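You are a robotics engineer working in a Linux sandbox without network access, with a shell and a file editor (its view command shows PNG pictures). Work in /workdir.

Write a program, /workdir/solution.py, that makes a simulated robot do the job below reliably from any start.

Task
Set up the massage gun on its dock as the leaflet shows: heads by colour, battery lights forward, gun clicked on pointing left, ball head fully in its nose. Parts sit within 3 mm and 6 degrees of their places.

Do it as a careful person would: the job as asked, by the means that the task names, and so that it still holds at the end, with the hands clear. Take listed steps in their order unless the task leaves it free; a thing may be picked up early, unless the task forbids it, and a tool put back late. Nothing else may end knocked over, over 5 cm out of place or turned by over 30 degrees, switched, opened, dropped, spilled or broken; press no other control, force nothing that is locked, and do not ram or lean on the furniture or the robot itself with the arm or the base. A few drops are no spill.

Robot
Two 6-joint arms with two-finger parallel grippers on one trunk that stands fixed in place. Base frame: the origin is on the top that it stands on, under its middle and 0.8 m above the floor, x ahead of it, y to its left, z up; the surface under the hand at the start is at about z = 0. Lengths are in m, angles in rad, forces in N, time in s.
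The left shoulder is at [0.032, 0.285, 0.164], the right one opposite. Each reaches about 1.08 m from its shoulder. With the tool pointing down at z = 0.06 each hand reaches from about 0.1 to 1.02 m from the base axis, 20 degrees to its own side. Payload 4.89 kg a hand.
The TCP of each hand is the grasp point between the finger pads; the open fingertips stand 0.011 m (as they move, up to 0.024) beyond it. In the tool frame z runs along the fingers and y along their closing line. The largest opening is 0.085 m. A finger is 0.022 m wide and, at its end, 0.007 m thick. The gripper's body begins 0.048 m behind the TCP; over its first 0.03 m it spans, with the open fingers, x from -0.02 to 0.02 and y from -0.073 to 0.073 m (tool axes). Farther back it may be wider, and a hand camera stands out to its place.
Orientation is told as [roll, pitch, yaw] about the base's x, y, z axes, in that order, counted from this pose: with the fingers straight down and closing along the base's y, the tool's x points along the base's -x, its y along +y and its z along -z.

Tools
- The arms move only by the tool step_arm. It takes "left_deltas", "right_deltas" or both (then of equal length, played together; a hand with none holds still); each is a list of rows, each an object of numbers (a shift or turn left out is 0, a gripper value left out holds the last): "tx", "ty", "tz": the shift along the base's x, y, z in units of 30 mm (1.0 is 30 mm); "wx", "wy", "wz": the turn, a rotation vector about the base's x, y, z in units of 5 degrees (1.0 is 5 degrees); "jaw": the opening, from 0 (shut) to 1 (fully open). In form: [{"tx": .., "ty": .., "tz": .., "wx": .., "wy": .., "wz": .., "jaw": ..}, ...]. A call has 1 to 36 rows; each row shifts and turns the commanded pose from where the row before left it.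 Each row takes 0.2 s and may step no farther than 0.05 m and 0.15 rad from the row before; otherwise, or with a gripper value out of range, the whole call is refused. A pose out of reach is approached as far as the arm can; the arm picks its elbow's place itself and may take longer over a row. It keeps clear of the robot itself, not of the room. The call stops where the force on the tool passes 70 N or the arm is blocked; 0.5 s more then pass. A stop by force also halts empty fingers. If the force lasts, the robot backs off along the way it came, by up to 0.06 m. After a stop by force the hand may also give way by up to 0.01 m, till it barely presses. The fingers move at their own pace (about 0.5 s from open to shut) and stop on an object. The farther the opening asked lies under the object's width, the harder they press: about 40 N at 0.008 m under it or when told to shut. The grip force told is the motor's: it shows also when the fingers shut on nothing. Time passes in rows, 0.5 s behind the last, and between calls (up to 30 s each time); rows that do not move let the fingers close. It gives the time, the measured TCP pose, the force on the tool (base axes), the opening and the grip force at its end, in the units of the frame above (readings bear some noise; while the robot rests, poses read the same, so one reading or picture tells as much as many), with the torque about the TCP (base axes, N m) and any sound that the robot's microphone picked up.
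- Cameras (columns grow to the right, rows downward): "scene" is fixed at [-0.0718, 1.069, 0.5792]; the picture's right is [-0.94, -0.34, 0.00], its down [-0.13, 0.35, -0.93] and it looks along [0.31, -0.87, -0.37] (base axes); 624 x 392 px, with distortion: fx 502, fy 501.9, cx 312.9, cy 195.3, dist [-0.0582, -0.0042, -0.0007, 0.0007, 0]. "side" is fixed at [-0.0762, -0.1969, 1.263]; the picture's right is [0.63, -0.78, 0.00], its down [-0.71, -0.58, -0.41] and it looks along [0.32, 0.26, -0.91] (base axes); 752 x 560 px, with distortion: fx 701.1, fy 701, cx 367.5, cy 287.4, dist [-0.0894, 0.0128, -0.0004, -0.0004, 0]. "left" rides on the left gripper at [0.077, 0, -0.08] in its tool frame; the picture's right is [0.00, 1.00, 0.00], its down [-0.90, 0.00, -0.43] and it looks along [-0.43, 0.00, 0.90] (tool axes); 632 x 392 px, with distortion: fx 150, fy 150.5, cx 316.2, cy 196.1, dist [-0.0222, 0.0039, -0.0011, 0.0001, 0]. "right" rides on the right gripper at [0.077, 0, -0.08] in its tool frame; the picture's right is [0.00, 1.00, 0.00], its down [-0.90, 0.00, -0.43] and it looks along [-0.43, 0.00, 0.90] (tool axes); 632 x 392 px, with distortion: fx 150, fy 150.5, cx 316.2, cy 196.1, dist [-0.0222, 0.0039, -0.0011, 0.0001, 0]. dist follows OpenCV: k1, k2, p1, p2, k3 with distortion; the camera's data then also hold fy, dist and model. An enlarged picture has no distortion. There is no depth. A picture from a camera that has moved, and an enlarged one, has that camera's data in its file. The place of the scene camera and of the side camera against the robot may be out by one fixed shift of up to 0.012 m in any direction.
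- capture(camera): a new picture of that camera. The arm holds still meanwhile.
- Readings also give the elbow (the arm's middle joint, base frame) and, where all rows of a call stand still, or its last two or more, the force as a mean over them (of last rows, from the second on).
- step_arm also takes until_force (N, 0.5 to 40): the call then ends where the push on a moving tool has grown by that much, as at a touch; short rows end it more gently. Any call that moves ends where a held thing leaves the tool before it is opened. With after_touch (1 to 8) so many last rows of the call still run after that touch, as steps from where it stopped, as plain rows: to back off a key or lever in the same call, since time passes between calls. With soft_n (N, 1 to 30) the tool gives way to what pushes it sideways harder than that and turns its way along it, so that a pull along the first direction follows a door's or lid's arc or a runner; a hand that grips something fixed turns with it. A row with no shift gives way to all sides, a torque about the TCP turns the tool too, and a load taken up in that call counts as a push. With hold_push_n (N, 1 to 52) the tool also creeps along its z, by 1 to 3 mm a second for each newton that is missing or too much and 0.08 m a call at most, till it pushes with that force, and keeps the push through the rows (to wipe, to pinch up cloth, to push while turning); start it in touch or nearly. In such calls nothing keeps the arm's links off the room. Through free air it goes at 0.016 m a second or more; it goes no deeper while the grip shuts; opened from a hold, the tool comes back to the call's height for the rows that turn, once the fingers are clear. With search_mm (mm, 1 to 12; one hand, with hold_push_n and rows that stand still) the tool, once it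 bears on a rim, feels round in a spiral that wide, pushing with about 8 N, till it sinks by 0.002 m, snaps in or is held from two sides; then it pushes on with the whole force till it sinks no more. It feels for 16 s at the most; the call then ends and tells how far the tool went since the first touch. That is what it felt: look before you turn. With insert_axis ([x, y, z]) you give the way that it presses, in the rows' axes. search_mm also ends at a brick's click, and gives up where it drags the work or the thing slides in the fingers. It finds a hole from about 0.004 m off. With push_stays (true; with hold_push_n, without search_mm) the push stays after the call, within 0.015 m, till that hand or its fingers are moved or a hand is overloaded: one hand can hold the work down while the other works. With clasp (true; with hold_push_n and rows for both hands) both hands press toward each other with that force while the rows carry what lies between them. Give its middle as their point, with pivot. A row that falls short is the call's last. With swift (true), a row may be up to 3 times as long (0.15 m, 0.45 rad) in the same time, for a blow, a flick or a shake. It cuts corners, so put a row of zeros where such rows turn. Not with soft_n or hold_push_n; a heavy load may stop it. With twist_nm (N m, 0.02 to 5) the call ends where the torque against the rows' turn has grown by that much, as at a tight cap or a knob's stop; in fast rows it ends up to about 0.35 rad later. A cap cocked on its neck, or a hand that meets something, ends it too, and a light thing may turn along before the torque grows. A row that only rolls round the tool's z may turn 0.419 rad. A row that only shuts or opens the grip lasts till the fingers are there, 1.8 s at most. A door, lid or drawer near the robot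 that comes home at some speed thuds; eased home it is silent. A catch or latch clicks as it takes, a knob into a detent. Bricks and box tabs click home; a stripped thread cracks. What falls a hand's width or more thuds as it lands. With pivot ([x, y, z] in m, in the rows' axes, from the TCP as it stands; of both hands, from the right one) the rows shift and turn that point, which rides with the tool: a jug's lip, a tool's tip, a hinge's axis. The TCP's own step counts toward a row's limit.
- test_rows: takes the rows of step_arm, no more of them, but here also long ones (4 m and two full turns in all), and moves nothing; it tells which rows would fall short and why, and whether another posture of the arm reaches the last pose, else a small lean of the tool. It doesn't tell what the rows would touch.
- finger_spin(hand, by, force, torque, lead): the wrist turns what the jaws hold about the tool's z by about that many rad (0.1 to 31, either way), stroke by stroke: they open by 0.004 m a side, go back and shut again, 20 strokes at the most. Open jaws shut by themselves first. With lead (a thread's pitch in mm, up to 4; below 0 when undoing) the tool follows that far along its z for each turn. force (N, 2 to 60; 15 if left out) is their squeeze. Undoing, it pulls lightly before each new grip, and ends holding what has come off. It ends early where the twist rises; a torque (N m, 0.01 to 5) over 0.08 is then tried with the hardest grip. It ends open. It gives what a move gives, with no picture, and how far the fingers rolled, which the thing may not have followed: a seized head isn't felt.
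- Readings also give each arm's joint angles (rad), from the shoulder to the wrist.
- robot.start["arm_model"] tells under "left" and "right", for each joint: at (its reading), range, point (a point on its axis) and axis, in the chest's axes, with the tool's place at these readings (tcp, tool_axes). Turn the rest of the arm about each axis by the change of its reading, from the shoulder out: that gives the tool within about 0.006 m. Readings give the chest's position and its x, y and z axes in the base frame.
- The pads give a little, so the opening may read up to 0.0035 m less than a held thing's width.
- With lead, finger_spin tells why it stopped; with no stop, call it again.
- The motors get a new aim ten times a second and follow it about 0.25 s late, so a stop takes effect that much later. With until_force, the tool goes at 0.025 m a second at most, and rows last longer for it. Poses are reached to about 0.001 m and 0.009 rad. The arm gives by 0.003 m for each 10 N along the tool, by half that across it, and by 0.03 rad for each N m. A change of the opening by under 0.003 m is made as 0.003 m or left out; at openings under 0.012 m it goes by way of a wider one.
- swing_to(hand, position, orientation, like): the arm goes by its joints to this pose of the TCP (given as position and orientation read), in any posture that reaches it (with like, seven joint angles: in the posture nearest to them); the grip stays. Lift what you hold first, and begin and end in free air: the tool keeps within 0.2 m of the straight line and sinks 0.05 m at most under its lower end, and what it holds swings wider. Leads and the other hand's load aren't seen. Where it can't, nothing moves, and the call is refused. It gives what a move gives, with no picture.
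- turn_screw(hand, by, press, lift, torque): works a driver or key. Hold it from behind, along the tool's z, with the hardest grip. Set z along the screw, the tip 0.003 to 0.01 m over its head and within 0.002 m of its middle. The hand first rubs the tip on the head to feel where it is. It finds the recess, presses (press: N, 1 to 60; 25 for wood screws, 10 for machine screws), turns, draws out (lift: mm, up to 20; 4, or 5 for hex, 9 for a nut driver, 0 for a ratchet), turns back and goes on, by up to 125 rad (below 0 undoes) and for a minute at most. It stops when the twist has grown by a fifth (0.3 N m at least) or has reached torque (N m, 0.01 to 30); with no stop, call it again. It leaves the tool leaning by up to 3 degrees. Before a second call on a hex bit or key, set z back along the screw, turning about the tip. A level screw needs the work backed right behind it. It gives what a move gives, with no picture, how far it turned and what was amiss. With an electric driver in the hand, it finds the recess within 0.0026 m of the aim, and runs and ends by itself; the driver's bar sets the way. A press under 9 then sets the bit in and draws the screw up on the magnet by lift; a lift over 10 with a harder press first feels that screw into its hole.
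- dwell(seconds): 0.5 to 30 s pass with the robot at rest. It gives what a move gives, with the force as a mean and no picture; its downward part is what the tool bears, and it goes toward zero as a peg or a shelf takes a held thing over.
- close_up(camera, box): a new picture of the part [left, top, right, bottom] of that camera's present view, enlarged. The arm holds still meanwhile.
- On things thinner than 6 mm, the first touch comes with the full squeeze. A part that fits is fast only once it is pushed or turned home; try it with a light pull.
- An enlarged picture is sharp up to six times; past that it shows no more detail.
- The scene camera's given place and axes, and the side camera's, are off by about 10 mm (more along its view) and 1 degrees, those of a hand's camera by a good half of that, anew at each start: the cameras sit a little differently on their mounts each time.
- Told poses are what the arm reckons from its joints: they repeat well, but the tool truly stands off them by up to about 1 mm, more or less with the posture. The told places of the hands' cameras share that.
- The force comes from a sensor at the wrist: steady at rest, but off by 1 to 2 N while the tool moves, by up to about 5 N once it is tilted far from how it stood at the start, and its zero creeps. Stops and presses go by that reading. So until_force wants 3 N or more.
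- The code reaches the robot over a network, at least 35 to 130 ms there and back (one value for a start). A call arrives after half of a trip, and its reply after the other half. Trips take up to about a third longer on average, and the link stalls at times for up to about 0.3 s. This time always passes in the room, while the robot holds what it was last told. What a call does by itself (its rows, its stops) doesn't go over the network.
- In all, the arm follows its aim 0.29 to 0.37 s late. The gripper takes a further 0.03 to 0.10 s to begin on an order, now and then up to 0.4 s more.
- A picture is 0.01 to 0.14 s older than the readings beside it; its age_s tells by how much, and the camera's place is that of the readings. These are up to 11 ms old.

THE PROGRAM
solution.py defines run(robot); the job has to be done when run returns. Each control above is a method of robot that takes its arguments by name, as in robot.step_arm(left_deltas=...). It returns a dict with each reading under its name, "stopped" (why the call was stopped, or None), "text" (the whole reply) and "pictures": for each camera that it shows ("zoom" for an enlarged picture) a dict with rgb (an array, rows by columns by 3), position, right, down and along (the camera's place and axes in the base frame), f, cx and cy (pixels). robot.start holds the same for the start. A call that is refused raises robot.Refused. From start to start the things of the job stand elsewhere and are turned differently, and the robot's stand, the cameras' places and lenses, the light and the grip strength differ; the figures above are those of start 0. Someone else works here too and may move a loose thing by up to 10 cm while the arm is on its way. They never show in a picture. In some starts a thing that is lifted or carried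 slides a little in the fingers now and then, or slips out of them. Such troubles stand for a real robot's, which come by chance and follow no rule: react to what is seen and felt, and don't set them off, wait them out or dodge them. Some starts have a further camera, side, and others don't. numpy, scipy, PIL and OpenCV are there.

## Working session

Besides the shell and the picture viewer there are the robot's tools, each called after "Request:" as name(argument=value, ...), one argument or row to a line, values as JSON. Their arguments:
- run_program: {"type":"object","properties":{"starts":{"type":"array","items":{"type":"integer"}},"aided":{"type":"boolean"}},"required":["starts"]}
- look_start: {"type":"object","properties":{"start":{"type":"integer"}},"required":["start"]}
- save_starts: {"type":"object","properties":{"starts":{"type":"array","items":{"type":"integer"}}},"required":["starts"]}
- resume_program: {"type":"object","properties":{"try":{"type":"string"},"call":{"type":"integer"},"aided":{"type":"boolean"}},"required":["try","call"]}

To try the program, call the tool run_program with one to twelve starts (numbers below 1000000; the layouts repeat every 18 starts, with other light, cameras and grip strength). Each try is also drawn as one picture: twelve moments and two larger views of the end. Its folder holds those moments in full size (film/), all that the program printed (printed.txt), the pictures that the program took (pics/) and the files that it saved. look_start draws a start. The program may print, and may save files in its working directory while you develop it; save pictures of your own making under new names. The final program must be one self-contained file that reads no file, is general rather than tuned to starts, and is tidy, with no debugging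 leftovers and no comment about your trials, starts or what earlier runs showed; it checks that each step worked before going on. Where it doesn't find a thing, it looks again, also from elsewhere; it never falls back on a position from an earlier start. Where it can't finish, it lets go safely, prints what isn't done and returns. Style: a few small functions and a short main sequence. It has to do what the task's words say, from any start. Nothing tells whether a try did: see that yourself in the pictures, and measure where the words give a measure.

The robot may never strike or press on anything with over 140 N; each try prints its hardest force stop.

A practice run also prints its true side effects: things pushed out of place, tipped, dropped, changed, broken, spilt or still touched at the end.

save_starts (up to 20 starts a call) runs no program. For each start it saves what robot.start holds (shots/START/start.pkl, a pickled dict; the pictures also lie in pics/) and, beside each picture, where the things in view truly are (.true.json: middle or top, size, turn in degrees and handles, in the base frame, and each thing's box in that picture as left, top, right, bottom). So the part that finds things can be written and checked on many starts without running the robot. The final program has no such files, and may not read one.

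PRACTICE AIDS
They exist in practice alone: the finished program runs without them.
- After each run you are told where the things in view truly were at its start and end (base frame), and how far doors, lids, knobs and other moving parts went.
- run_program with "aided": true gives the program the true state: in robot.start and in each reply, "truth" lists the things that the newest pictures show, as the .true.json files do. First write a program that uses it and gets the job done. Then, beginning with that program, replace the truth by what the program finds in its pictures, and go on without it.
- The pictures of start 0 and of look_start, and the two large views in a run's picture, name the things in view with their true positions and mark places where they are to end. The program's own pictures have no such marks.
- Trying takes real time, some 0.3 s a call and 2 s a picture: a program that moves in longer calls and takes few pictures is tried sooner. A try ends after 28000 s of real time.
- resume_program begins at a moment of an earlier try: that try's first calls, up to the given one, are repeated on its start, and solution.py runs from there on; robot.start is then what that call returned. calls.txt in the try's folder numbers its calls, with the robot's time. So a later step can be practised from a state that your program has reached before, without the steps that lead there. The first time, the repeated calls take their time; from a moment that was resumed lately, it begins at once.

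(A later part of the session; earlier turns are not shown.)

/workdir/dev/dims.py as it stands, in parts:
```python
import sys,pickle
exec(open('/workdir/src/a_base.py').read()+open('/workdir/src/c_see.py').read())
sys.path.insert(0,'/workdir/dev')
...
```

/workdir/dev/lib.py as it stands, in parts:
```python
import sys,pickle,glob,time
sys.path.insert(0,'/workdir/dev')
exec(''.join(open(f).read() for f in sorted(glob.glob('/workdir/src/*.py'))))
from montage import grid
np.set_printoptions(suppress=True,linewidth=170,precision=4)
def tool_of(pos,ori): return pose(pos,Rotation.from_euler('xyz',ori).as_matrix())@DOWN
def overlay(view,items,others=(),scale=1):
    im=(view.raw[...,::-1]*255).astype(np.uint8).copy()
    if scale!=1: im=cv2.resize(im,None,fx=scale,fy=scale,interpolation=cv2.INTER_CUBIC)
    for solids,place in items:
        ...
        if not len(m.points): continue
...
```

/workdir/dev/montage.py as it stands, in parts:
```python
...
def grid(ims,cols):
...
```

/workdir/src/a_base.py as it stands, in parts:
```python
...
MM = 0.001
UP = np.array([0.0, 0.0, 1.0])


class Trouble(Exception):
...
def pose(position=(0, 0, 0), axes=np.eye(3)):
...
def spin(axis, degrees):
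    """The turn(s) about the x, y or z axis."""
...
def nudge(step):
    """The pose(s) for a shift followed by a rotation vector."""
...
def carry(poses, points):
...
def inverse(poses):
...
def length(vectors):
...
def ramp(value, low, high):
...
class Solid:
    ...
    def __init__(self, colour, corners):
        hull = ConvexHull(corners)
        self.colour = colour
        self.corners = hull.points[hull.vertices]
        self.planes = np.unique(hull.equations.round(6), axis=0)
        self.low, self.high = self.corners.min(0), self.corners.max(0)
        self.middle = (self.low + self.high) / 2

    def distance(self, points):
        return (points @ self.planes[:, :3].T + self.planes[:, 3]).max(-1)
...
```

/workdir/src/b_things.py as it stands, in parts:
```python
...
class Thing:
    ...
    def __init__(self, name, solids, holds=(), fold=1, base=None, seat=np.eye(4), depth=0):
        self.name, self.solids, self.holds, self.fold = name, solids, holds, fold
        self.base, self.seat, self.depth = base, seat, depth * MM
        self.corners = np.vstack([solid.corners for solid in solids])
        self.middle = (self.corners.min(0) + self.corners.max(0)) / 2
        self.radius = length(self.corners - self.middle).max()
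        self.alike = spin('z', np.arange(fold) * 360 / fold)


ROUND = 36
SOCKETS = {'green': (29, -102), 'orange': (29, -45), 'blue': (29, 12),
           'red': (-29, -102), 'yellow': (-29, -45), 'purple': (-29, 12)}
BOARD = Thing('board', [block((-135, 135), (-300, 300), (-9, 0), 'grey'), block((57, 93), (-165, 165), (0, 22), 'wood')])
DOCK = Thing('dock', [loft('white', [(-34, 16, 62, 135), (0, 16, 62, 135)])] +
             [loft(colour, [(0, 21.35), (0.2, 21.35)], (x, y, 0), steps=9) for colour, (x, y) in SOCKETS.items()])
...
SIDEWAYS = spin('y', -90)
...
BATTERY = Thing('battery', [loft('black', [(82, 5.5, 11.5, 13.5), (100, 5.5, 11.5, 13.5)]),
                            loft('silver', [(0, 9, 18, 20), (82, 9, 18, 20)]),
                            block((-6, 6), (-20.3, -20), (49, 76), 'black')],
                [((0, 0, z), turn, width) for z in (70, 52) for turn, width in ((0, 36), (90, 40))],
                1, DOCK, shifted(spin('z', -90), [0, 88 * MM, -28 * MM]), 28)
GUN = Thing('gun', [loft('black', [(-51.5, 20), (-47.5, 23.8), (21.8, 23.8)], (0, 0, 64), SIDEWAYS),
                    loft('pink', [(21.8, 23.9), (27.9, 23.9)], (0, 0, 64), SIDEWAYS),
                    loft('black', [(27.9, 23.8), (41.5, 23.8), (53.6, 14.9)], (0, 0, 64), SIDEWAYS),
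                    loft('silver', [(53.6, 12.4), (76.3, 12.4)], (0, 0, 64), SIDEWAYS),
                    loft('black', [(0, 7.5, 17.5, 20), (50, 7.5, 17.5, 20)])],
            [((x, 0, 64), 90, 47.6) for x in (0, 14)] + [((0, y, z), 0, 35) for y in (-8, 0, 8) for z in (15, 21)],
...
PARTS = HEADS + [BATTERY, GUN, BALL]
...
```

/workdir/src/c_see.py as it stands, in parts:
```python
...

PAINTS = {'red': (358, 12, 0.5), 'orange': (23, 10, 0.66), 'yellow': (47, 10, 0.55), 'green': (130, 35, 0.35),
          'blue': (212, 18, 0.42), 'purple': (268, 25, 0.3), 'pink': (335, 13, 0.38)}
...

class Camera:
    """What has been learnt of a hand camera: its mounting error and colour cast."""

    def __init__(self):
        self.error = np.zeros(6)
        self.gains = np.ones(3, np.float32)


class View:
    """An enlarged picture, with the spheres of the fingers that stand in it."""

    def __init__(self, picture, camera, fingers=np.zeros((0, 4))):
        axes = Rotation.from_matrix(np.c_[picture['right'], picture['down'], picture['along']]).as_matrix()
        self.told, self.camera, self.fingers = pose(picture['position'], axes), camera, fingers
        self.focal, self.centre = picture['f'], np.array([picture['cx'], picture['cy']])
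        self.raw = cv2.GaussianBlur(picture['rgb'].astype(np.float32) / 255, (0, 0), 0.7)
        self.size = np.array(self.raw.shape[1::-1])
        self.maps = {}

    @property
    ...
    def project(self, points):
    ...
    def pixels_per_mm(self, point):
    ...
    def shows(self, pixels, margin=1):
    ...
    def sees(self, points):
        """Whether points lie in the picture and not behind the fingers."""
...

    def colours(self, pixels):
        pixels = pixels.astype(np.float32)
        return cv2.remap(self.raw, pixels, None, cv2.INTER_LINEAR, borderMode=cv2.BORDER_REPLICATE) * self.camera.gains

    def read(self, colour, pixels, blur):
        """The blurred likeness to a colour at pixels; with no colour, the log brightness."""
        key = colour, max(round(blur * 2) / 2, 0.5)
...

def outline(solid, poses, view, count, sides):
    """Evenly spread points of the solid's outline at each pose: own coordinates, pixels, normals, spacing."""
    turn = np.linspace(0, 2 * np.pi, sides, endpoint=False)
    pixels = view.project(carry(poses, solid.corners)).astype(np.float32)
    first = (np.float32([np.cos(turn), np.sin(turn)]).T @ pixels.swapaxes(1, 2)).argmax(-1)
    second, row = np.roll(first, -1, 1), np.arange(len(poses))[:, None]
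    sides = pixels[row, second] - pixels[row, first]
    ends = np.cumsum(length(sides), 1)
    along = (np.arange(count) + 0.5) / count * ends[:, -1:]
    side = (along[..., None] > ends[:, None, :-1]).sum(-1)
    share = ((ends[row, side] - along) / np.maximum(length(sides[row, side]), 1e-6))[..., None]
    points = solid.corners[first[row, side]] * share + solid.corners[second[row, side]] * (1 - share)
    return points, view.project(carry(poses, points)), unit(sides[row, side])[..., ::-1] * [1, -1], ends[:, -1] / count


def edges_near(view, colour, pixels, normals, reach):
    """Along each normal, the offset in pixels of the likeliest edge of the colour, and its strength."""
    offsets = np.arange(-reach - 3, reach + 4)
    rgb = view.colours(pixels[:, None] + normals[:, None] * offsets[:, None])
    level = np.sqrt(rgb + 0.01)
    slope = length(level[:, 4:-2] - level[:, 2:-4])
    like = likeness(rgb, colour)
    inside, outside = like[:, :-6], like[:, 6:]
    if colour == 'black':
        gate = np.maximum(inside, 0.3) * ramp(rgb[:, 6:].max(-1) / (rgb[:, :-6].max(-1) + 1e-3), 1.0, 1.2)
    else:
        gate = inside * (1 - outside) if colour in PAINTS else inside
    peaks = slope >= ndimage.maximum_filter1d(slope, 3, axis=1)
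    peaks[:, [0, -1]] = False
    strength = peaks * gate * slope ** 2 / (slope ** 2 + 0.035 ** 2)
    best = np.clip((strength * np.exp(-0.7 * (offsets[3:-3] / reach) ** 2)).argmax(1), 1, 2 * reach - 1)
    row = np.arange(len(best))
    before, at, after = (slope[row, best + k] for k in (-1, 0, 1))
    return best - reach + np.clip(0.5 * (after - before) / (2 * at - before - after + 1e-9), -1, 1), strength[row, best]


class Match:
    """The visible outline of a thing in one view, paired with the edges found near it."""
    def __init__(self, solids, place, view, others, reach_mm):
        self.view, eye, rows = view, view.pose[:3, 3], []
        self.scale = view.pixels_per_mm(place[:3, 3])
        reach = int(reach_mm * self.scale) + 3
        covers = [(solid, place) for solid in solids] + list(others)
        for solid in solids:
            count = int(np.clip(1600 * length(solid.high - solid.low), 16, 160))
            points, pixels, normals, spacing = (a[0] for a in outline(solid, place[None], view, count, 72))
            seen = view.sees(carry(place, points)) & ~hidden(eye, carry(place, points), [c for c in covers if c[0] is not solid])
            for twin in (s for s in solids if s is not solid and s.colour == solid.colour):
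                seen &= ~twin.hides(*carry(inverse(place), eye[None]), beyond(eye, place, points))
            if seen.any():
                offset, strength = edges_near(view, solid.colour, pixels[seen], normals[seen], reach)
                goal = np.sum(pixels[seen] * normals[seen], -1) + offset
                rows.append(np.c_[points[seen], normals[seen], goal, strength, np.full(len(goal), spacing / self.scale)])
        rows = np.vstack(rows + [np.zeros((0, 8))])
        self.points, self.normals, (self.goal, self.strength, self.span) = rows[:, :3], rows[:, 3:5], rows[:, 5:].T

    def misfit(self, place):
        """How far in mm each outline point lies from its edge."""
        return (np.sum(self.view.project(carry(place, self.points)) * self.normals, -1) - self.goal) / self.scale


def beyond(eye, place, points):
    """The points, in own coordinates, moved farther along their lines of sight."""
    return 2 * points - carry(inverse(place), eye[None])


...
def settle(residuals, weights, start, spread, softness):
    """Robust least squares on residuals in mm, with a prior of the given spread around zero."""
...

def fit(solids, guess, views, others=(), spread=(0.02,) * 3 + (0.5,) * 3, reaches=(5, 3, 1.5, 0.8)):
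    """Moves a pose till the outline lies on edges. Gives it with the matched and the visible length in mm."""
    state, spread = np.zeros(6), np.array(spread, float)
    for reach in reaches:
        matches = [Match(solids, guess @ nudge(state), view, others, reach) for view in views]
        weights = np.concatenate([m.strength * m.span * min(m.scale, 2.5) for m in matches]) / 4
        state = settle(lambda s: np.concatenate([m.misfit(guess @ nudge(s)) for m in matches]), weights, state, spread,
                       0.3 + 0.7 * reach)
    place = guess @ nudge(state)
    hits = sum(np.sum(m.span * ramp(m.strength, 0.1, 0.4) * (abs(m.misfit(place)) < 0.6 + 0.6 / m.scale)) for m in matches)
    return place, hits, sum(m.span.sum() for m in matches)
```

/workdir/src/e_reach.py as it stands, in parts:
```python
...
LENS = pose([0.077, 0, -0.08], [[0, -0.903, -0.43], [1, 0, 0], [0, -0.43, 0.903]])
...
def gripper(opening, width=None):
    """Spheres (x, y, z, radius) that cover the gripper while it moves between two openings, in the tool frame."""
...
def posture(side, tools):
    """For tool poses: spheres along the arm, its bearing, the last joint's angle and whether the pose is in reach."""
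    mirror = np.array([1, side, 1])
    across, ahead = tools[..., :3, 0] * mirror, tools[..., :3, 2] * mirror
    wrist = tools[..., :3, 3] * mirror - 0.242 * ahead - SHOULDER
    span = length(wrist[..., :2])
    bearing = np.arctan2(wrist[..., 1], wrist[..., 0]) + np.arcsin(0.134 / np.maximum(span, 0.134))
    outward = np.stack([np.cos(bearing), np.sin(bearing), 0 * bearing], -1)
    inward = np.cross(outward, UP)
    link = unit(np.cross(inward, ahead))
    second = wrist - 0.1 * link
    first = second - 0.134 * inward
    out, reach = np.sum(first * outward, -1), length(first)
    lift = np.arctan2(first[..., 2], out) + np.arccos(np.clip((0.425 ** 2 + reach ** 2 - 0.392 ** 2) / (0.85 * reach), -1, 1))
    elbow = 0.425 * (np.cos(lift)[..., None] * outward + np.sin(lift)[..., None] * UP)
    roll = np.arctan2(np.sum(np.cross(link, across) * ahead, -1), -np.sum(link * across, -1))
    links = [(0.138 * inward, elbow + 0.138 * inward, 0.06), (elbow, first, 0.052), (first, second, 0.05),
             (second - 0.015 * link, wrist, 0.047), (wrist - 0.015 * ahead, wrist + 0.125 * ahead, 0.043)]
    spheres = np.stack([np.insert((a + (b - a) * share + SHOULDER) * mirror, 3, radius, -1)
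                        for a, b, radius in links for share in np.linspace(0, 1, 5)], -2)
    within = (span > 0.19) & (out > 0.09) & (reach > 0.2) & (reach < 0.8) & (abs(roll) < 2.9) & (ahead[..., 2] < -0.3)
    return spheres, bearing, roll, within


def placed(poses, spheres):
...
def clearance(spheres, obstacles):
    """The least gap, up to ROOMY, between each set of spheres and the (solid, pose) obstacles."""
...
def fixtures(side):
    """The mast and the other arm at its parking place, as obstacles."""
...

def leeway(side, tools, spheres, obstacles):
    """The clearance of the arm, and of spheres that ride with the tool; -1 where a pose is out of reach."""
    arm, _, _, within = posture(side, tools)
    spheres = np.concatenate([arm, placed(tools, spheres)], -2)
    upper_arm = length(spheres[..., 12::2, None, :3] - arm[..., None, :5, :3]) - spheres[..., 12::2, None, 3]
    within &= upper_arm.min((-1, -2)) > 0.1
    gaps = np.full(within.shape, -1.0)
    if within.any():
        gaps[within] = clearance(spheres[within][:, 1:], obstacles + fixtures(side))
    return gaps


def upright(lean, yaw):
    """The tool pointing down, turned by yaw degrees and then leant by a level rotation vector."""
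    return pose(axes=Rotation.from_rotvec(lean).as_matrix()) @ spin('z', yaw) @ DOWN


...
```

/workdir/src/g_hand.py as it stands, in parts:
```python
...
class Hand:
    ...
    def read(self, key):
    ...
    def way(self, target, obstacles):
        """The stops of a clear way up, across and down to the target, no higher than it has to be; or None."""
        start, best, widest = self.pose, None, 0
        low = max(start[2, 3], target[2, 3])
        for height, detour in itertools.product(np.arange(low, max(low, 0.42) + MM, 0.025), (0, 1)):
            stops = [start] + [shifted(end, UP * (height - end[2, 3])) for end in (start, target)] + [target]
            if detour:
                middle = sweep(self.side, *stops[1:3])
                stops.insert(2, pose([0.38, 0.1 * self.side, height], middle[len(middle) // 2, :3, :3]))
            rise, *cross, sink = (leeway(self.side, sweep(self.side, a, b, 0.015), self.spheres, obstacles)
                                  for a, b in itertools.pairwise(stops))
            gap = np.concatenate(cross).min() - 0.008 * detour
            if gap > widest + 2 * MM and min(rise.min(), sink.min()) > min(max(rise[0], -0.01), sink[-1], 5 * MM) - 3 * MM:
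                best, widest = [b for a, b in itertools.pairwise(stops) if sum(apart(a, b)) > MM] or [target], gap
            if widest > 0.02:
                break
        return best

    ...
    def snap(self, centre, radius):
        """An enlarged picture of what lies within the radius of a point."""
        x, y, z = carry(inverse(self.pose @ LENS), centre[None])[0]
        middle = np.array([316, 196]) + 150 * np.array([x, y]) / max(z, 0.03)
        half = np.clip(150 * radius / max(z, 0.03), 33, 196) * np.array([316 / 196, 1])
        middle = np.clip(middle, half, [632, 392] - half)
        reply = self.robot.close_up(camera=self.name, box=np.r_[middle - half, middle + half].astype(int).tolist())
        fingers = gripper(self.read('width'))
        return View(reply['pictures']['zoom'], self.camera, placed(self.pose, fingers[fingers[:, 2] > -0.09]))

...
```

```bash
cd /workdir && python3 - <<'E'
s=open('/workdir/src/e_reach.py').read()
s=s.replace("the last joint's angle and whether the pose is in reach.","the last joint's angle and the margin of reach.")
s=s.replace('''    within = (span > 0.19) & (out > 0.09) & (reach > 0.2) & (reach < 0.8) & (abs(roll) < 2.9) & (ahead[..., 2] < -0.3)
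    return spheres, bearing, roll, within
''','''    margins = [span - 0.17, out - 0.06, reach - 0.17, 0.812 - reach, 0.15 * (3 - abs(roll)), -0.25 - ahead[..., 2]]
    return spheres, bearing, roll, np.min(margins, 0)
''')
old=s[s.index("def leeway("):s.index("def upright(")]
s=s.replace(old,'''def leeway(side, tools, spheres, obstacles):
    """The clearance of the arm and of spheres that ride with the tool; below zero, too, where a pose is out of reach."""
    arm, _, _, margin = posture(side, tools)
    spheres = np.concatenate([arm, placed(tools, spheres)], -2)
    upper_arm = length(spheres[:, 12::2, None, :3] - arm[:, None, :5, :3]) - spheres[:, 12::2, None, 3]
    gaps = np.minimum(margin, upper_arm.min((1, 2)) - 0.085) / 2
    open_ = gaps > 0
    if open_.any():
        gaps[open_] = np.minimum(gaps[open_], clearance(spheres[open_, 1:], obstacles + fixtures(side)))
    return gaps


'''.replace('open_','within'))
open('/workdir/src/e_reach.py','w').write(s)
s=open('/workdir/src/g_hand.py').read()
s=s.replace("min(max(rise[0], -0.01), sink[-1], 5 * MM) - 3 * MM","min(rise[0], sink[-1], 5 * MM) - 3 * MM")
open('/workdir/src/g_hand.py','w').write(s)
E
cat > /tmp/t.py <<'E'
exec(open('/workdir/dev/lib.py').read())
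ims=[]
for f in sorted(glob.glob('/workdir/runs/015*/survey.pkl')):
    S=pickle.load(open(f,'rb'))['shots']
    ims+=[cv2.resize(S[i]['pic']['rgb'][...,::-1],None,fx=0.62,fy=0.62,interpolation=cv2.INTER_AREA) for i in (0,2,7,12,17)]
cv2.imwrite('/workdir/view/a.png',grid(ims,5))
E
python3 /tmp/t.py
```

```text
Traceback (most recent call last):
  File "/tmp/t.py", line 5, in <module>
    ims+=[cv2.resize(S[i]['pic']['rgb'][...,::-1],None,fx=0.62,fy=0.62,interpolation=cv2.INTER_AREA) for i in (0,2,7,12,17)]
                     ~^^^
IndexError: list index out of range
```

View /workdir/view/a.png

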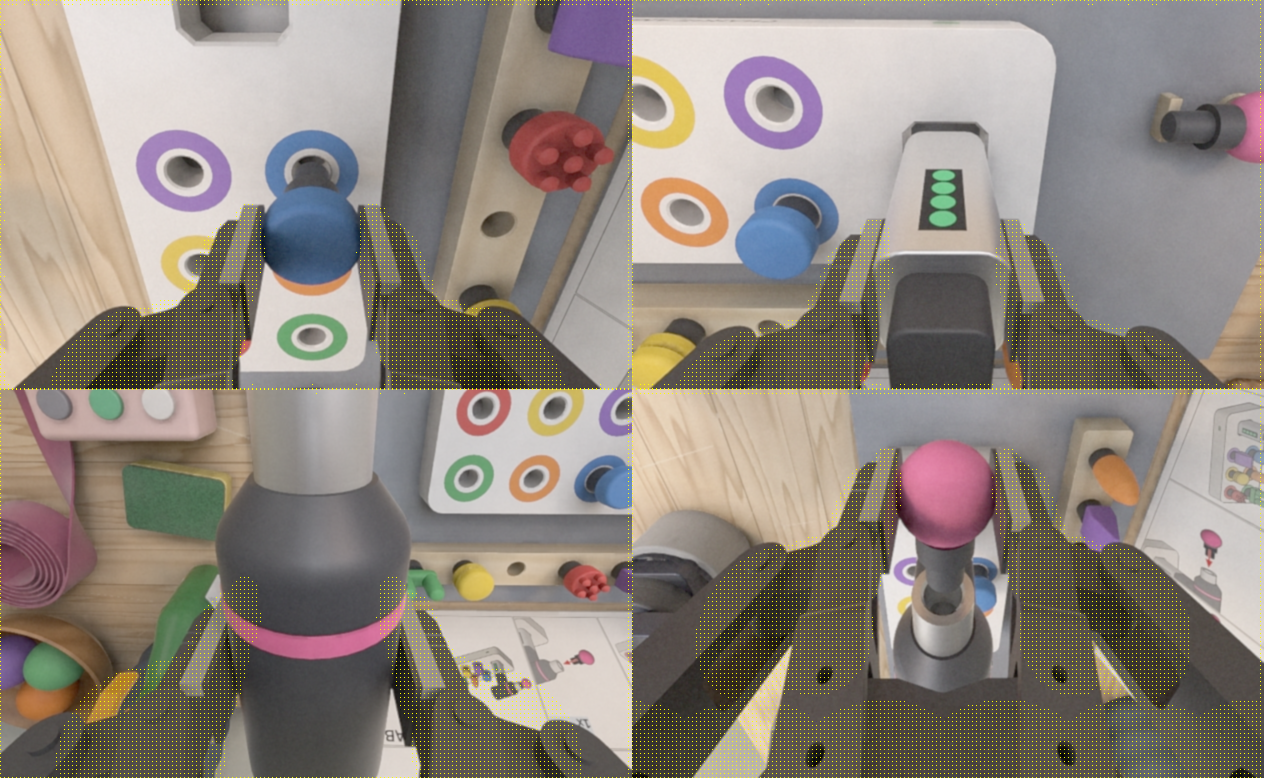

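```bash
cd /workdir && sed -i 's/(0,2,7,12,17)/(0,2,7,12,-1)/' /tmp/t.py && python3 /tmp/t.py
```

```text
(no output)
```

View /workdir/view/a.png

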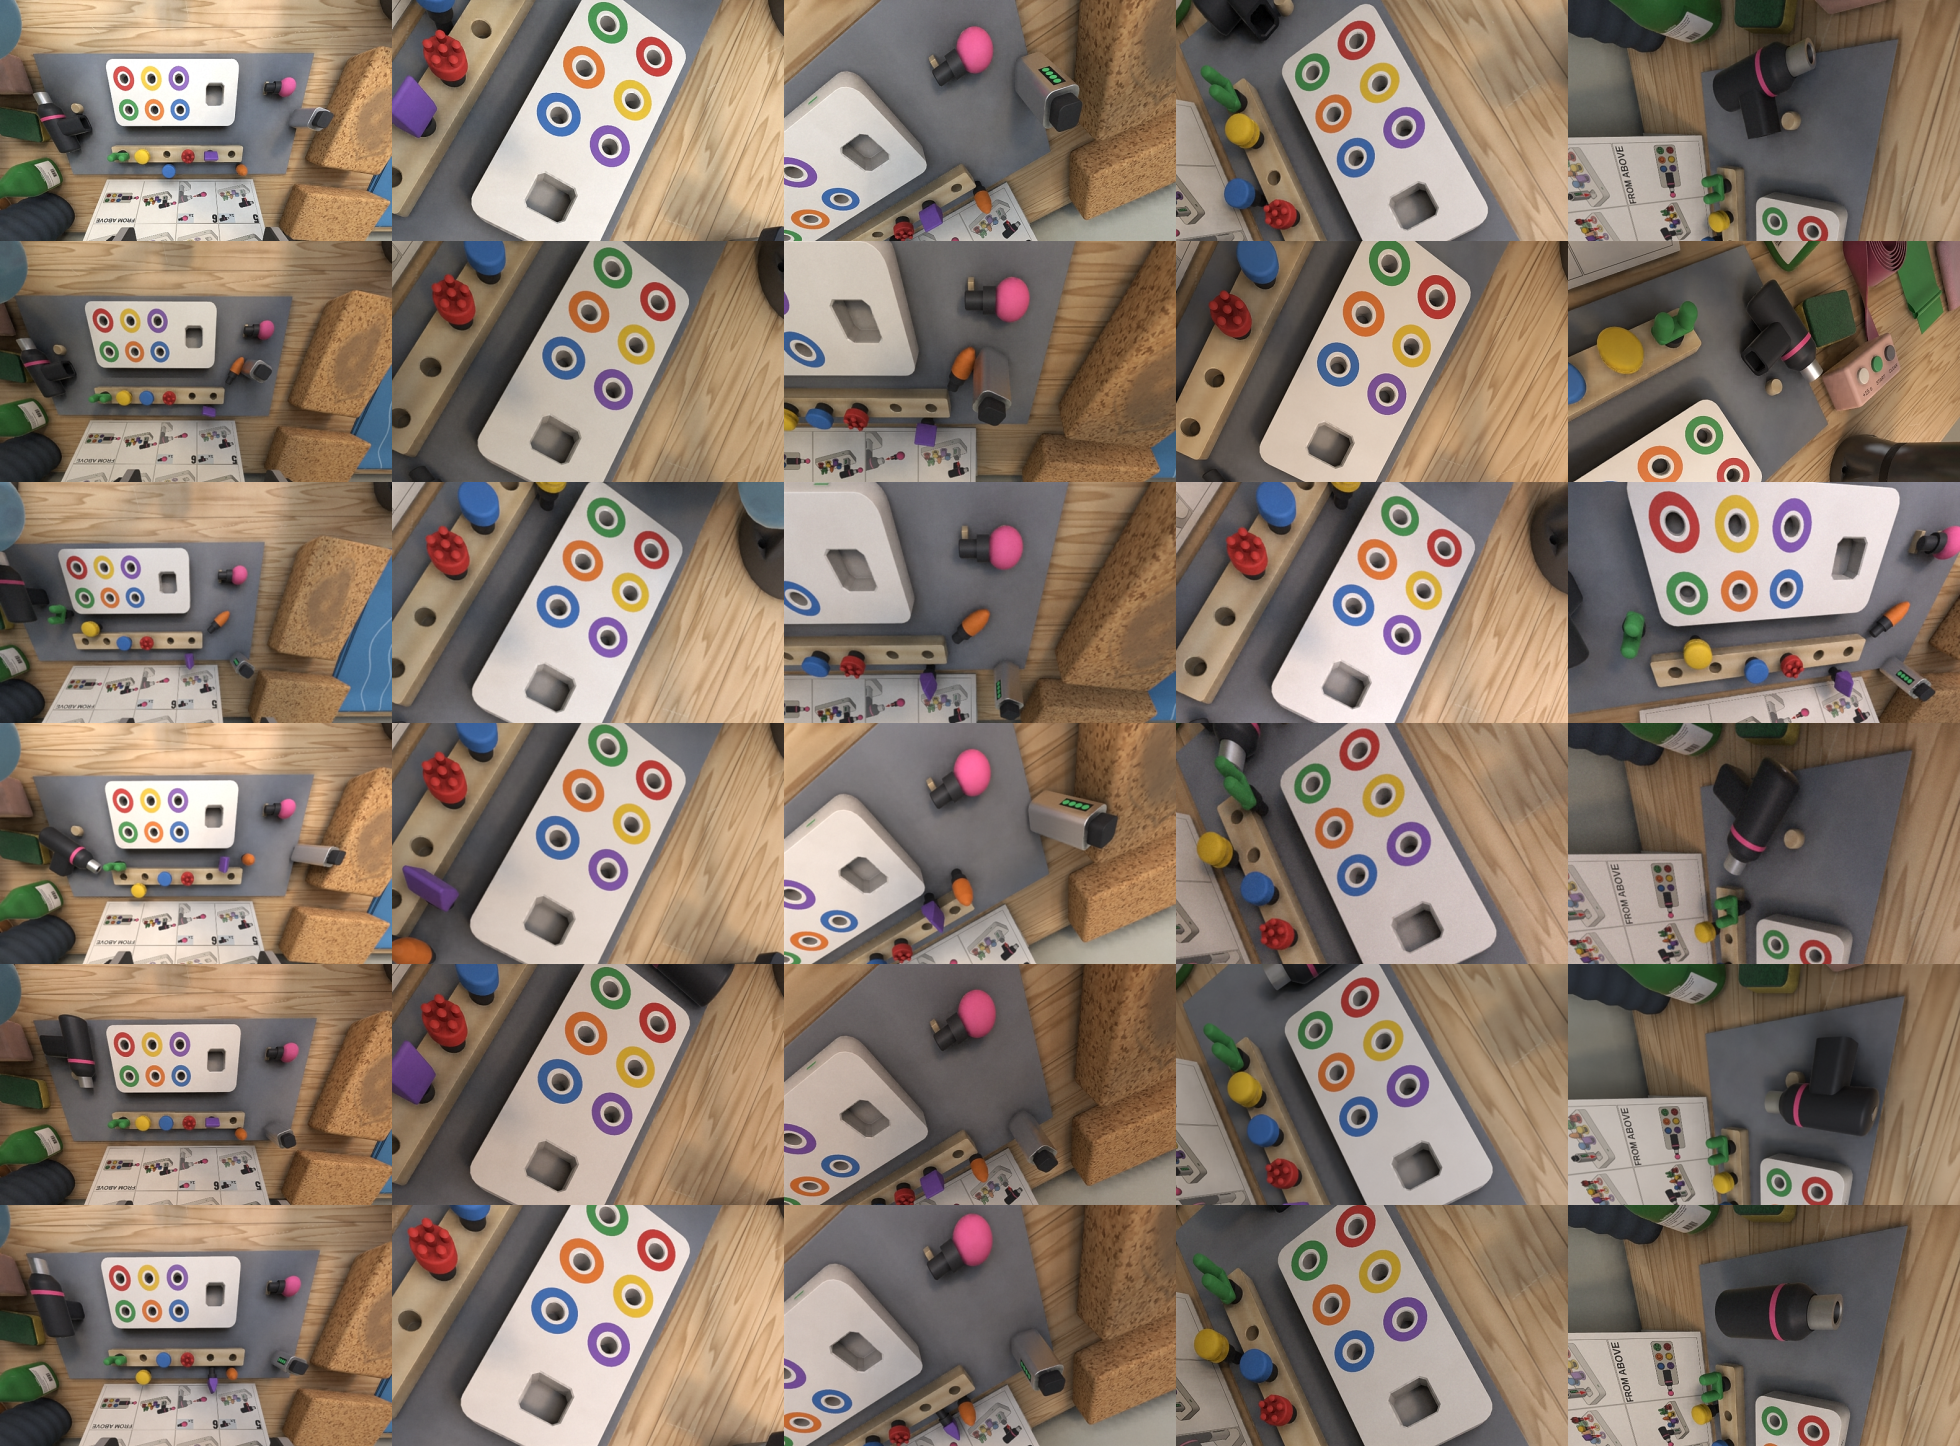

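```bash
cd /workdir && python3 - <<'E'
s=open('/workdir/src/c_see.py').read()
old=s[s.index("PAINTS = "):s.index("class Camera")]
s=s.replace(old,'''PAINTS = {'red': (358, 12, 0.45), 'orange': (23, 10, 0.6), 'yellow': (47, 10, 0.5), 'green': (130, 35, 0.3),
          'blue': (212, 18, 0.38), 'purple': (268, 25, 0.27), 'pink': (335, 13, 0.35), 'wood': (32, 16, 0.22)}


def likeness(rgb, colour):
    """From 0 to 1, how well pixels match a colour."""
    hsv = cv2.cvtColor(rgb.reshape(-1, 1, 3), cv2.COLOR_RGB2HSV).reshape(rgb.shape)
    hue, saturation, value = np.moveaxis(hsv, -1, 0)
    if colour == 'black':
        return ramp(value, 0.45, 0.3) * ramp(saturation * value, 0.1, 0.05)
    if colour not in PAINTS:
        return ramp(saturation, 0.6, 0.4) * ramp(value, 0.12, 0.25)
    centre, spread, least = PAINTS[colour]
    off = np.abs((hue - centre + 180) % 360 - 180)
    return ramp(off, spread + 3, spread - 3) * ramp(saturation, least - 0.08, least + 0.08) * ramp(value, 0.08, 0.16)


def border(colour, inside, outside):
    """From 0 to 1, how well pairs of pixels could lie on either side of the outline of something of that colour."""
    like = likeness(inside, colour)
    if colour == 'black':
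        return np.maximum(like, 0.2) * ramp(outside.max(-1) / (inside.max(-1) + 1e-3), 1.0, 1.25)
    if colour == 'grey':
        return likeness(outside, 'wood') * (1 - likeness(inside, 'wood'))
    return like * (1 - likeness(outside, colour)) if colour in PAINTS else like


''')
old=s[s.index("    def colours(self, pixels):"):s.index("def outline(")]
s=s.replace(old,'''    def colours(self, pixels):
        pixels = pixels.astype(np.float32)
        return cv2.remap(self.raw, pixels, None, cv2.INTER_LINEAR, borderMode=cv2.BORDER_REPLICATE) * self.camera.gains


''').replace("        self.maps = {}\n","")
s=s.replace('''def outline(solid, poses, view, count, sides):
    """Evenly spread points of the solid's outline at each pose: own coordinates, pixels, normals, spacing."""''','''def outline(corners, poses, view, count, sides):
    """Evenly spread points of a solid's outline at each pose: own coordinates, pixels, normals, spacing."""''').replace("solid.corners)).astype","corners)).astype").replace("points = solid.corners[first[row, side]] * share + solid.corners[second","points = corners[first[row, side]] * share + corners[second").replace("outline(solid, place[None]","outline(solid.corners, place[None]")
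old=s[s.index("    like = likeness(rgb, colour)\n    inside, outside"):s.index("    peaks = slope")]
s=s.replace(old,"    gate = border(colour, rgb[:, :-6], rgb[:, 6:])\n")
old=s[s.index("def fit("):]
s=s.replace(old,'''def about(frame, steps):
    """The motion(s) given by a shift and a turn in a frame's own axes."""
    return frame @ nudge(steps) @ inverse(frame)


def weights(matches):
    return np.concatenate([match.strength * match.span * min(match.scale, 2.5) for match in matches]) / 4


class Fit:
    """A thing's pose, moved from a guess till its outline lies on edges; spread tells how freely, in the frame's axes."""

    def __init__(self, thing, guess, views, others, spread, frame=None, reaches=(4, 2, 1)):
        frame = pose(thing.centre(guess)) if frame is None else frame
        state = np.zeros(6)
        for reach in reaches:
            matches = [Match(thing.solids, about(frame, state) @ guess, view, others, reach) for view in views]
            state = settle(lambda s: np.concatenate([m.misfit(about(frame, s) @ guess) for m in matches]),
                           weights(matches), state, spread, 0.3 + 0.6 * reach)
        self.place = about(frame, state) @ guess
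        self.visible = sum(match.span.sum() for match in matches)
        self.matched = sum(match.matched(self.place) for match in matches)
        self.share = self.matched / (self.visible + 1e-9)


def play(shift, turn):
    """A spread of so many mm and degrees."""
    return np.r_[np.ones(3) * shift * MM, np.ones(3) * np.radians(turn)]


def calibrate(camera, views, dock, others):
    """Learns a camera's mounting error and colour cast from its views of the dock, and gives the dock's pose."""
    def misfits(state):
        camera.error = state[:6]
        return np.concatenate([match.misfit(dock @ nudge(state[6:])) for match in matches])

    state = np.r_[camera.error, np.zeros(6)]
    for reach in (10, 6, 3, 1.5, 1):
        matches = [Match(DOCK.solids, dock @ nudge(state[6:]), view, others, reach) for view in views]
        state = settle(misfits, weights(matches), state, np.r_[play(10, 1), play((15, 15, 0.2), (0.01, 0.01, 5))],
                       0.3 + 0.6 * reach)
        camera.error = state[:6]
        blank = carry(dock @ nudge(state[6:]), MM * np.array([(x, y, 0) for x in (-45, 0, 45) for y in (-74, -17, 45, 122)]))
        white = np.vstack([view.colours(view.project(blank[None]))[0, view.sees(blank)] for view in views])
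        camera.gains *= 0.8 / np.median(white, 0)
    return dock @ nudge(state[6:]), sum(m.matched(dock @ nudge(state[6:])) for m in matches) / sum(m.span.sum() for m in matches)


''')
s=s.replace('''- self.goal) / self.scale

''','''- self.goal) / self.scale

    def matched(self, place):
        """How many mm of the outline lie on an edge."""
        return np.sum(self.span * ramp(self.strength, 0.1, 0.4) * (abs(self.misfit(place)) < 0.6 + 0.6 / self.scale))

''')
open('/workdir/src/c_see.py','w').write(s)
s=open('/workdir/src/a_base.py').read()
s=s.replace('''        self.middle = (self.low + self.high) / 2
''','''        self.middle = (self.low + self.high) / 2
        self.rough = self.corners[np.unique((RAYS @ self.corners.T).argmax(1))]
''').replace("UP = np.array([0.0, 0.0, 1.0])\n","UP = np.array([0.0, 0.0, 1.0])\nRAYS = Rotation.random(60, random_state=0).apply(UP)\n")
open('/workdir/src/a_base.py','w').write(s)
s=open('/workdir/src/b_things.py').read()
s=s.replace('''        self.alike = spin('z', np.arange(fold) * 360 / fold)
''','''        self.alike = spin('z', np.arange(fold) * 360 / fold)

    def centre(self, places):
        return carry(places, self.middle[None])[..., 0, :]
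''')
open('/workdir/src/b_things.py','w').write(s)
E
cat > src/d_find.py <<'E'
# ---------------------------------------------------------------- finding

DICE = np.random.default_rng(0)


def resemblance(thing, places, views, reach_mm):
    """For each pose, roughly how many mm of the thing's outline part its colours from their surroundings."""
    total = np.zeros(len(places))
    for view, solid in itertools.product(views, thing.solids):
        scale = view.pixels_per_mm(thing.centre(places).mean(0))
        _, pixels, normals, spacing = outline(solid.rough, places, view, 14, 16)
        depth = np.minimum(reach_mm * scale, spacing[:, None, None])
        inside, outside = view.colours(pixels - normals * depth), view.colours(pixels + normals * reach_mm * scale)
        edges = border(solid.colour, inside, outside) * ramp(length(np.sqrt(inside) - np.sqrt(outside)), 0.02, 0.1)
        total += np.sum(edges * view.shows(pixels), 1) * spacing / scale
    return total


def breed(thing, places, views, spread, frame=None, reaches=(6, 4.5, 3, 2, 1.5), kept=16):
    """Improves guesses by chance changes, keeping the best of each round. Gives the best and its score."""
    for reach in reaches:
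        places = places[np.argsort(-resemblance(thing, places, views, reach))[:kept]]
        parents = np.repeat(places, 12, 0)
        frames = pose(thing.centre(parents)) if frame is None else frame
        steps = DICE.normal(size=(len(parents), 6)) * spread * reach / reaches[0]
        places = np.concatenate([places, about(frames, steps) @ parents])
    scores = resemblance(thing, places, views, reaches[-1])
    return places[scores.argmax()], scores.max()


def blobs(solid, views, points):
    """For each point, how much the views show there a blob of the solid's colour and size."""
    votes, voters = np.zeros((2, len(points)))
    size = np.median(solid.high - solid.low) / MM
    for view in views:
        rgb, pixels = view.raw * view.camera.gains, view.project(points)
        paint = likeness(rgb, solid.colour)
        if solid.colour == 'black':
            paint *= ramp(rgb.max(-1), 0.45, 0.12)
        blur = 0.25 * size * view.pixels_per_mm(view.target)
        paint = cv2.GaussianBlur(paint, (0, 0), blur) - 0.8 * cv2.GaussianBlur(paint, (0, 0), 2.5 * blur)
        shown = view.shows(pixels)
        votes[shown] += paint[tuple(pixels[shown].round().astype(int).T[::-1])]
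        voters += shown
    return votes / (voters + 1.5) * (voters > 1)


def peaks(votes, points, gap, count):
    """The points with the most votes, no nearer to each other than the gap."""
    best, order = [], np.argsort(-votes)[:20000]
    while len(best) < count and len(order) and votes[order[0]] > 0.25 * votes.max() > 0:
        best.append(points[order[0]])
        order = order[length(points[order] - best[-1]) > gap]
    return best


def find(thing, views, points, others):
    """The fit of a part that lies anyhow at one of the points, or None."""
    first, guesses = thing.solids[0], []
    yaws = spin('z', np.arange(0, 360, 15))[:, None]
    lying = yaws @ SIDEWAYS @ spin('z', [0, 90, 180, 270])
    turns = np.concatenate([yaws[:, 0], *lying, *(yaws @ spin('x', [90, -90])), pose(axes=Rotation.random(250, 1).as_matrix())])
    for point in peaks(blobs(first, views, points), points, 0.02, 8):
        near = [view for view in views if view.sees(point[None])[0]]
        guesses.append((*breed(thing, pose(point) @ turns @ pose(-first.middle), near, play(3, 12)), near))
    fits = []
    for guess, _, near in sorted(guesses, key=lambda guess: -guess[1] / (len(guess[2]) + 1.5))[:3]:
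        fit = Fit(thing, guess, near, others, play(10, 20))
        twins = spin('z', [0] if thing.fold == ROUND else [0, 90, 180, 270])
        fits += [Fit(thing, fit.place @ twin, near, others, play(10, 20)) for twin in twins]
    return max(fits, key=lambda fit: fit.matched / (fit.visible + 150), default=None)


def find_level(thing, views, height, xs, ys, yaws):
    """The fit of the dock or the board, which lie level at a known height."""
    grid = np.array(list(itertools.product(xs, ys, [height], [0], [0], np.radians(yaws))))
    guess, _ = breed(thing, nudge(grid), views, play((6, 6, 0), (0, 0, 3)), reaches=(8, 6, 4, 3))
    return Fit(thing, guess, views, [], play((10, 10, 5), (0.5, 0.5, 5)))


E
sed -i 's/    def __init__(self, picture, camera, fingers=np.zeros((0, 4))):/    def __init__(self, picture, camera, target, fingers):/; s/self.told, self.camera, self.fingers = pose(picture\[.position.\], axes), camera, fingers/self.told, self.camera, self.target, self.fingers = pose(picture['"'"'position'"'"'], axes), camera, target, fingers/; s/"""An enlarged picture, with the spheres/"""An enlarged picture of a target, with the spheres/' src/c_see.py
sed -i "s/View(reply\['pictures'\]\['zoom'\], self.camera, placed/View(reply['pictures']['zoom'], self.camera, centre, placed/" src/g_hand.py
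cat >> dev/lib.py <<'E'
NAMES={t:('battery pack' if t is BATTERY else 'massage gun' if t is GUN else t.name.replace(' head',' massage head')) for t in PARTS}
def view_of(s,cams):
    sp=gripper(s['width']); p=s['pic']; C=s['tool']@LENS
    ray=C[:3,:3]@[(316-p['cx'])/p['f'],(194-p['cy'])/p['f'],1]; tgt=s.get('target',C[:3,3]+ray*(0.03-C[2,3])/ray[2])
    return View(p,cams[s['hand']],tgt,placed(s['tool'],sp[sp[:,2]>-0.09]))
E
cat > /tmp/t.py <<'E'
exec(open('/workdir/dev/lib.py').read())
ims=[]
for f in sorted(glob.glob('/workdir/runs/015*/survey.pkl')):
    D=pickle.load(open(f,'rb')); cams=dict(left=Camera(),right=Camera()); S=D['shots']; V=[view_of(s,cams) for s in S]
    t=time.time(); d=find_level(DOCK,V[:1],0.043,np.arange(0.16,0.45,0.012),np.arange(-0.3,0.3,0.012),np.arange(-30,31,10)); t1=time.time()-t
    print(f[14:26],D['Y0'],'dock',d.place[:3,3],round(d.share,2),round(t1,1))
    place=pose([*d.place[:2,3],0.043])@spin('z',np.degrees(np.arctan2(d.place[1,0],d.place[0,0])))
    for h in cams:
        t=time.time(); p,sh=calibrate(cams[h],[v for v,s in zip(V,S) if s['hand']==h and s['tag']=='cal'],place,[])
        print('  ',h,(cams[h].error[:3]*1000).round(1),np.degrees(cams[h].error[3:]).round(2),cams[h].gains.round(2),(p[:3,3]-[.265,D['Y0'],.043]).round(4)*1000,np.degrees(p[1,0]).round(2),round(sh,2),round(time.time()-t,1))
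    t=time.time(); b=find_level(BOARD,V[:1],0.009,p[0,3]+np.arange(-0.08,0.18,0.012),p[1,3]+np.arange(-0.15,0.15,0.012),(-8,0,8)); print('   board',b.place[:3,3],np.degrees(b.place[1,0]).round(1),round(b.share,2),round(time.time()-t,1))
    ims.append(overlay(V[0],[(DOCK.solids,p),(BOARD.solids,b.place)])); ims.append(overlay(V[2],[(DOCK.solids,p),(BOARD.solids,b.place)]))
    pickle.dump((cams['left'].__dict__,cams['right'].__dict__,p,b.place),open(f.replace('survey','cal'),'wb'))
cv2.imwrite('/workdir/view/a.png',grid(ims[:6],2))
E
python3 /tmp/t.py
```

```text
015_start110 -0.05 dock [ 0.2631 -0.0504  0.0444] 1.0 0.5
   left [-1.6  2.8  3.4] [0.35 0.05 0.1 ] [0.87 0.89 0.91] [-0.  -0.7 -0.3] 0.11 0.98 0.2
   right [-1.1 -3.3 -9.8] [0.29 0.14 0.22] [0.99 1.03 1.06] [-0.9 -0.4 -0.7] -0.13 0.98 0.2
   board [ 0.3193 -0.0506  0.0065] 0.1 0.67 0.0
015_start113 -0.1 dock [ 0.2642 -0.0951  0.0431] 1.0 0.5
   left [-3.6  1.   0.2] [ 0.19 -0.23 -0.16] [1.03 1.08 1.15] [ 0.  -0.4  0. ] -0.17 0.98 0.2
   right [ 3.1 -0.3 -9.4] [-0.05 -0.16  0.73] [0.92 1.   1.09] [-0.9 -0.3 -0.4] -0.25 0.98 0.2
   board [ 0.3186 -0.1005  0.0072] -0.2 0.71 0.0
015_start114 -0.15 dock [ 0.2738 -0.1518  0.0441] 1.0 0.5
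   left [-0.4  3.8  3.3] [ 1.09  0.94 -1.57] [0.92 0.96 0.99] [ 5.4 -0.5 -0.3] 2.15 0.58 0.2
   right [-6.3 -1.4 -8.8] [-0.02 -0.75  0.13] [0.89 0.94 0.95] [ 0.4  0.3 -0.6] 0.02 0.98 0.2
   board [ 0.3297 -0.1492  0.0058] 2.1 0.72 0.0
015_start117 -0.05 dock [ 0.2605 -0.0512  0.0453] 1.0 0.5
   left [1.9 0.7 2.1] [-0.26 -0.38  0.32] [0.91 0.96 1.  ] [-0.7 -0.3 -0.4] -0.24 0.98 0.2
   right [-0.7 -7.   4.4] [-0.23 -0.38 -0.41] [1.04 1.11 1.13] [ 0.2  0.3 -0.1] -0.31 0.98 0.2
   board [ 0.3186 -0.0497  0.007 ] -0.2 0.71 0.0
015_start119 -0.05 dock [ 0.2663 -0.0483  0.0519] 1.0 0.5
   left [-2.4 -1.4  9.4] [ 0.51  0.06 -0.39] [0.96 1.05 1.12] [ 0.5 -0.6 -0. ] 0.83 0.99 0.2
   right [-2.4  0.1 -7.4] [ 0.15 -0.26 -0.37] [1.05 1.1  1.12] [-0.7 -0.5 -0.5] 0.23 0.98 0.2
   board [ 0.321  -0.0522  0.0085] 0.7 0.71 0.0
015_start123 -0.05 dock [ 0.2563 -0.0514  0.0591] 1.0 0.5
   left [ 1.6 -3.  15.8] [-0.01 -0.5   0.29] [0.89 0.95 0.98] [-5.4 -1.3 -0.2] -0.06 0.67 0.2
   right [ 1.3 -3.1  0.7] [-0.91  0.01 -0.49] [1.05 1.11 1.15] [-0.9 -0.  -0.7] 0.33 0.98 0.2
   board [ 0.3154 -0.0513  0.009 ] -0.0 0.64 0.0
```

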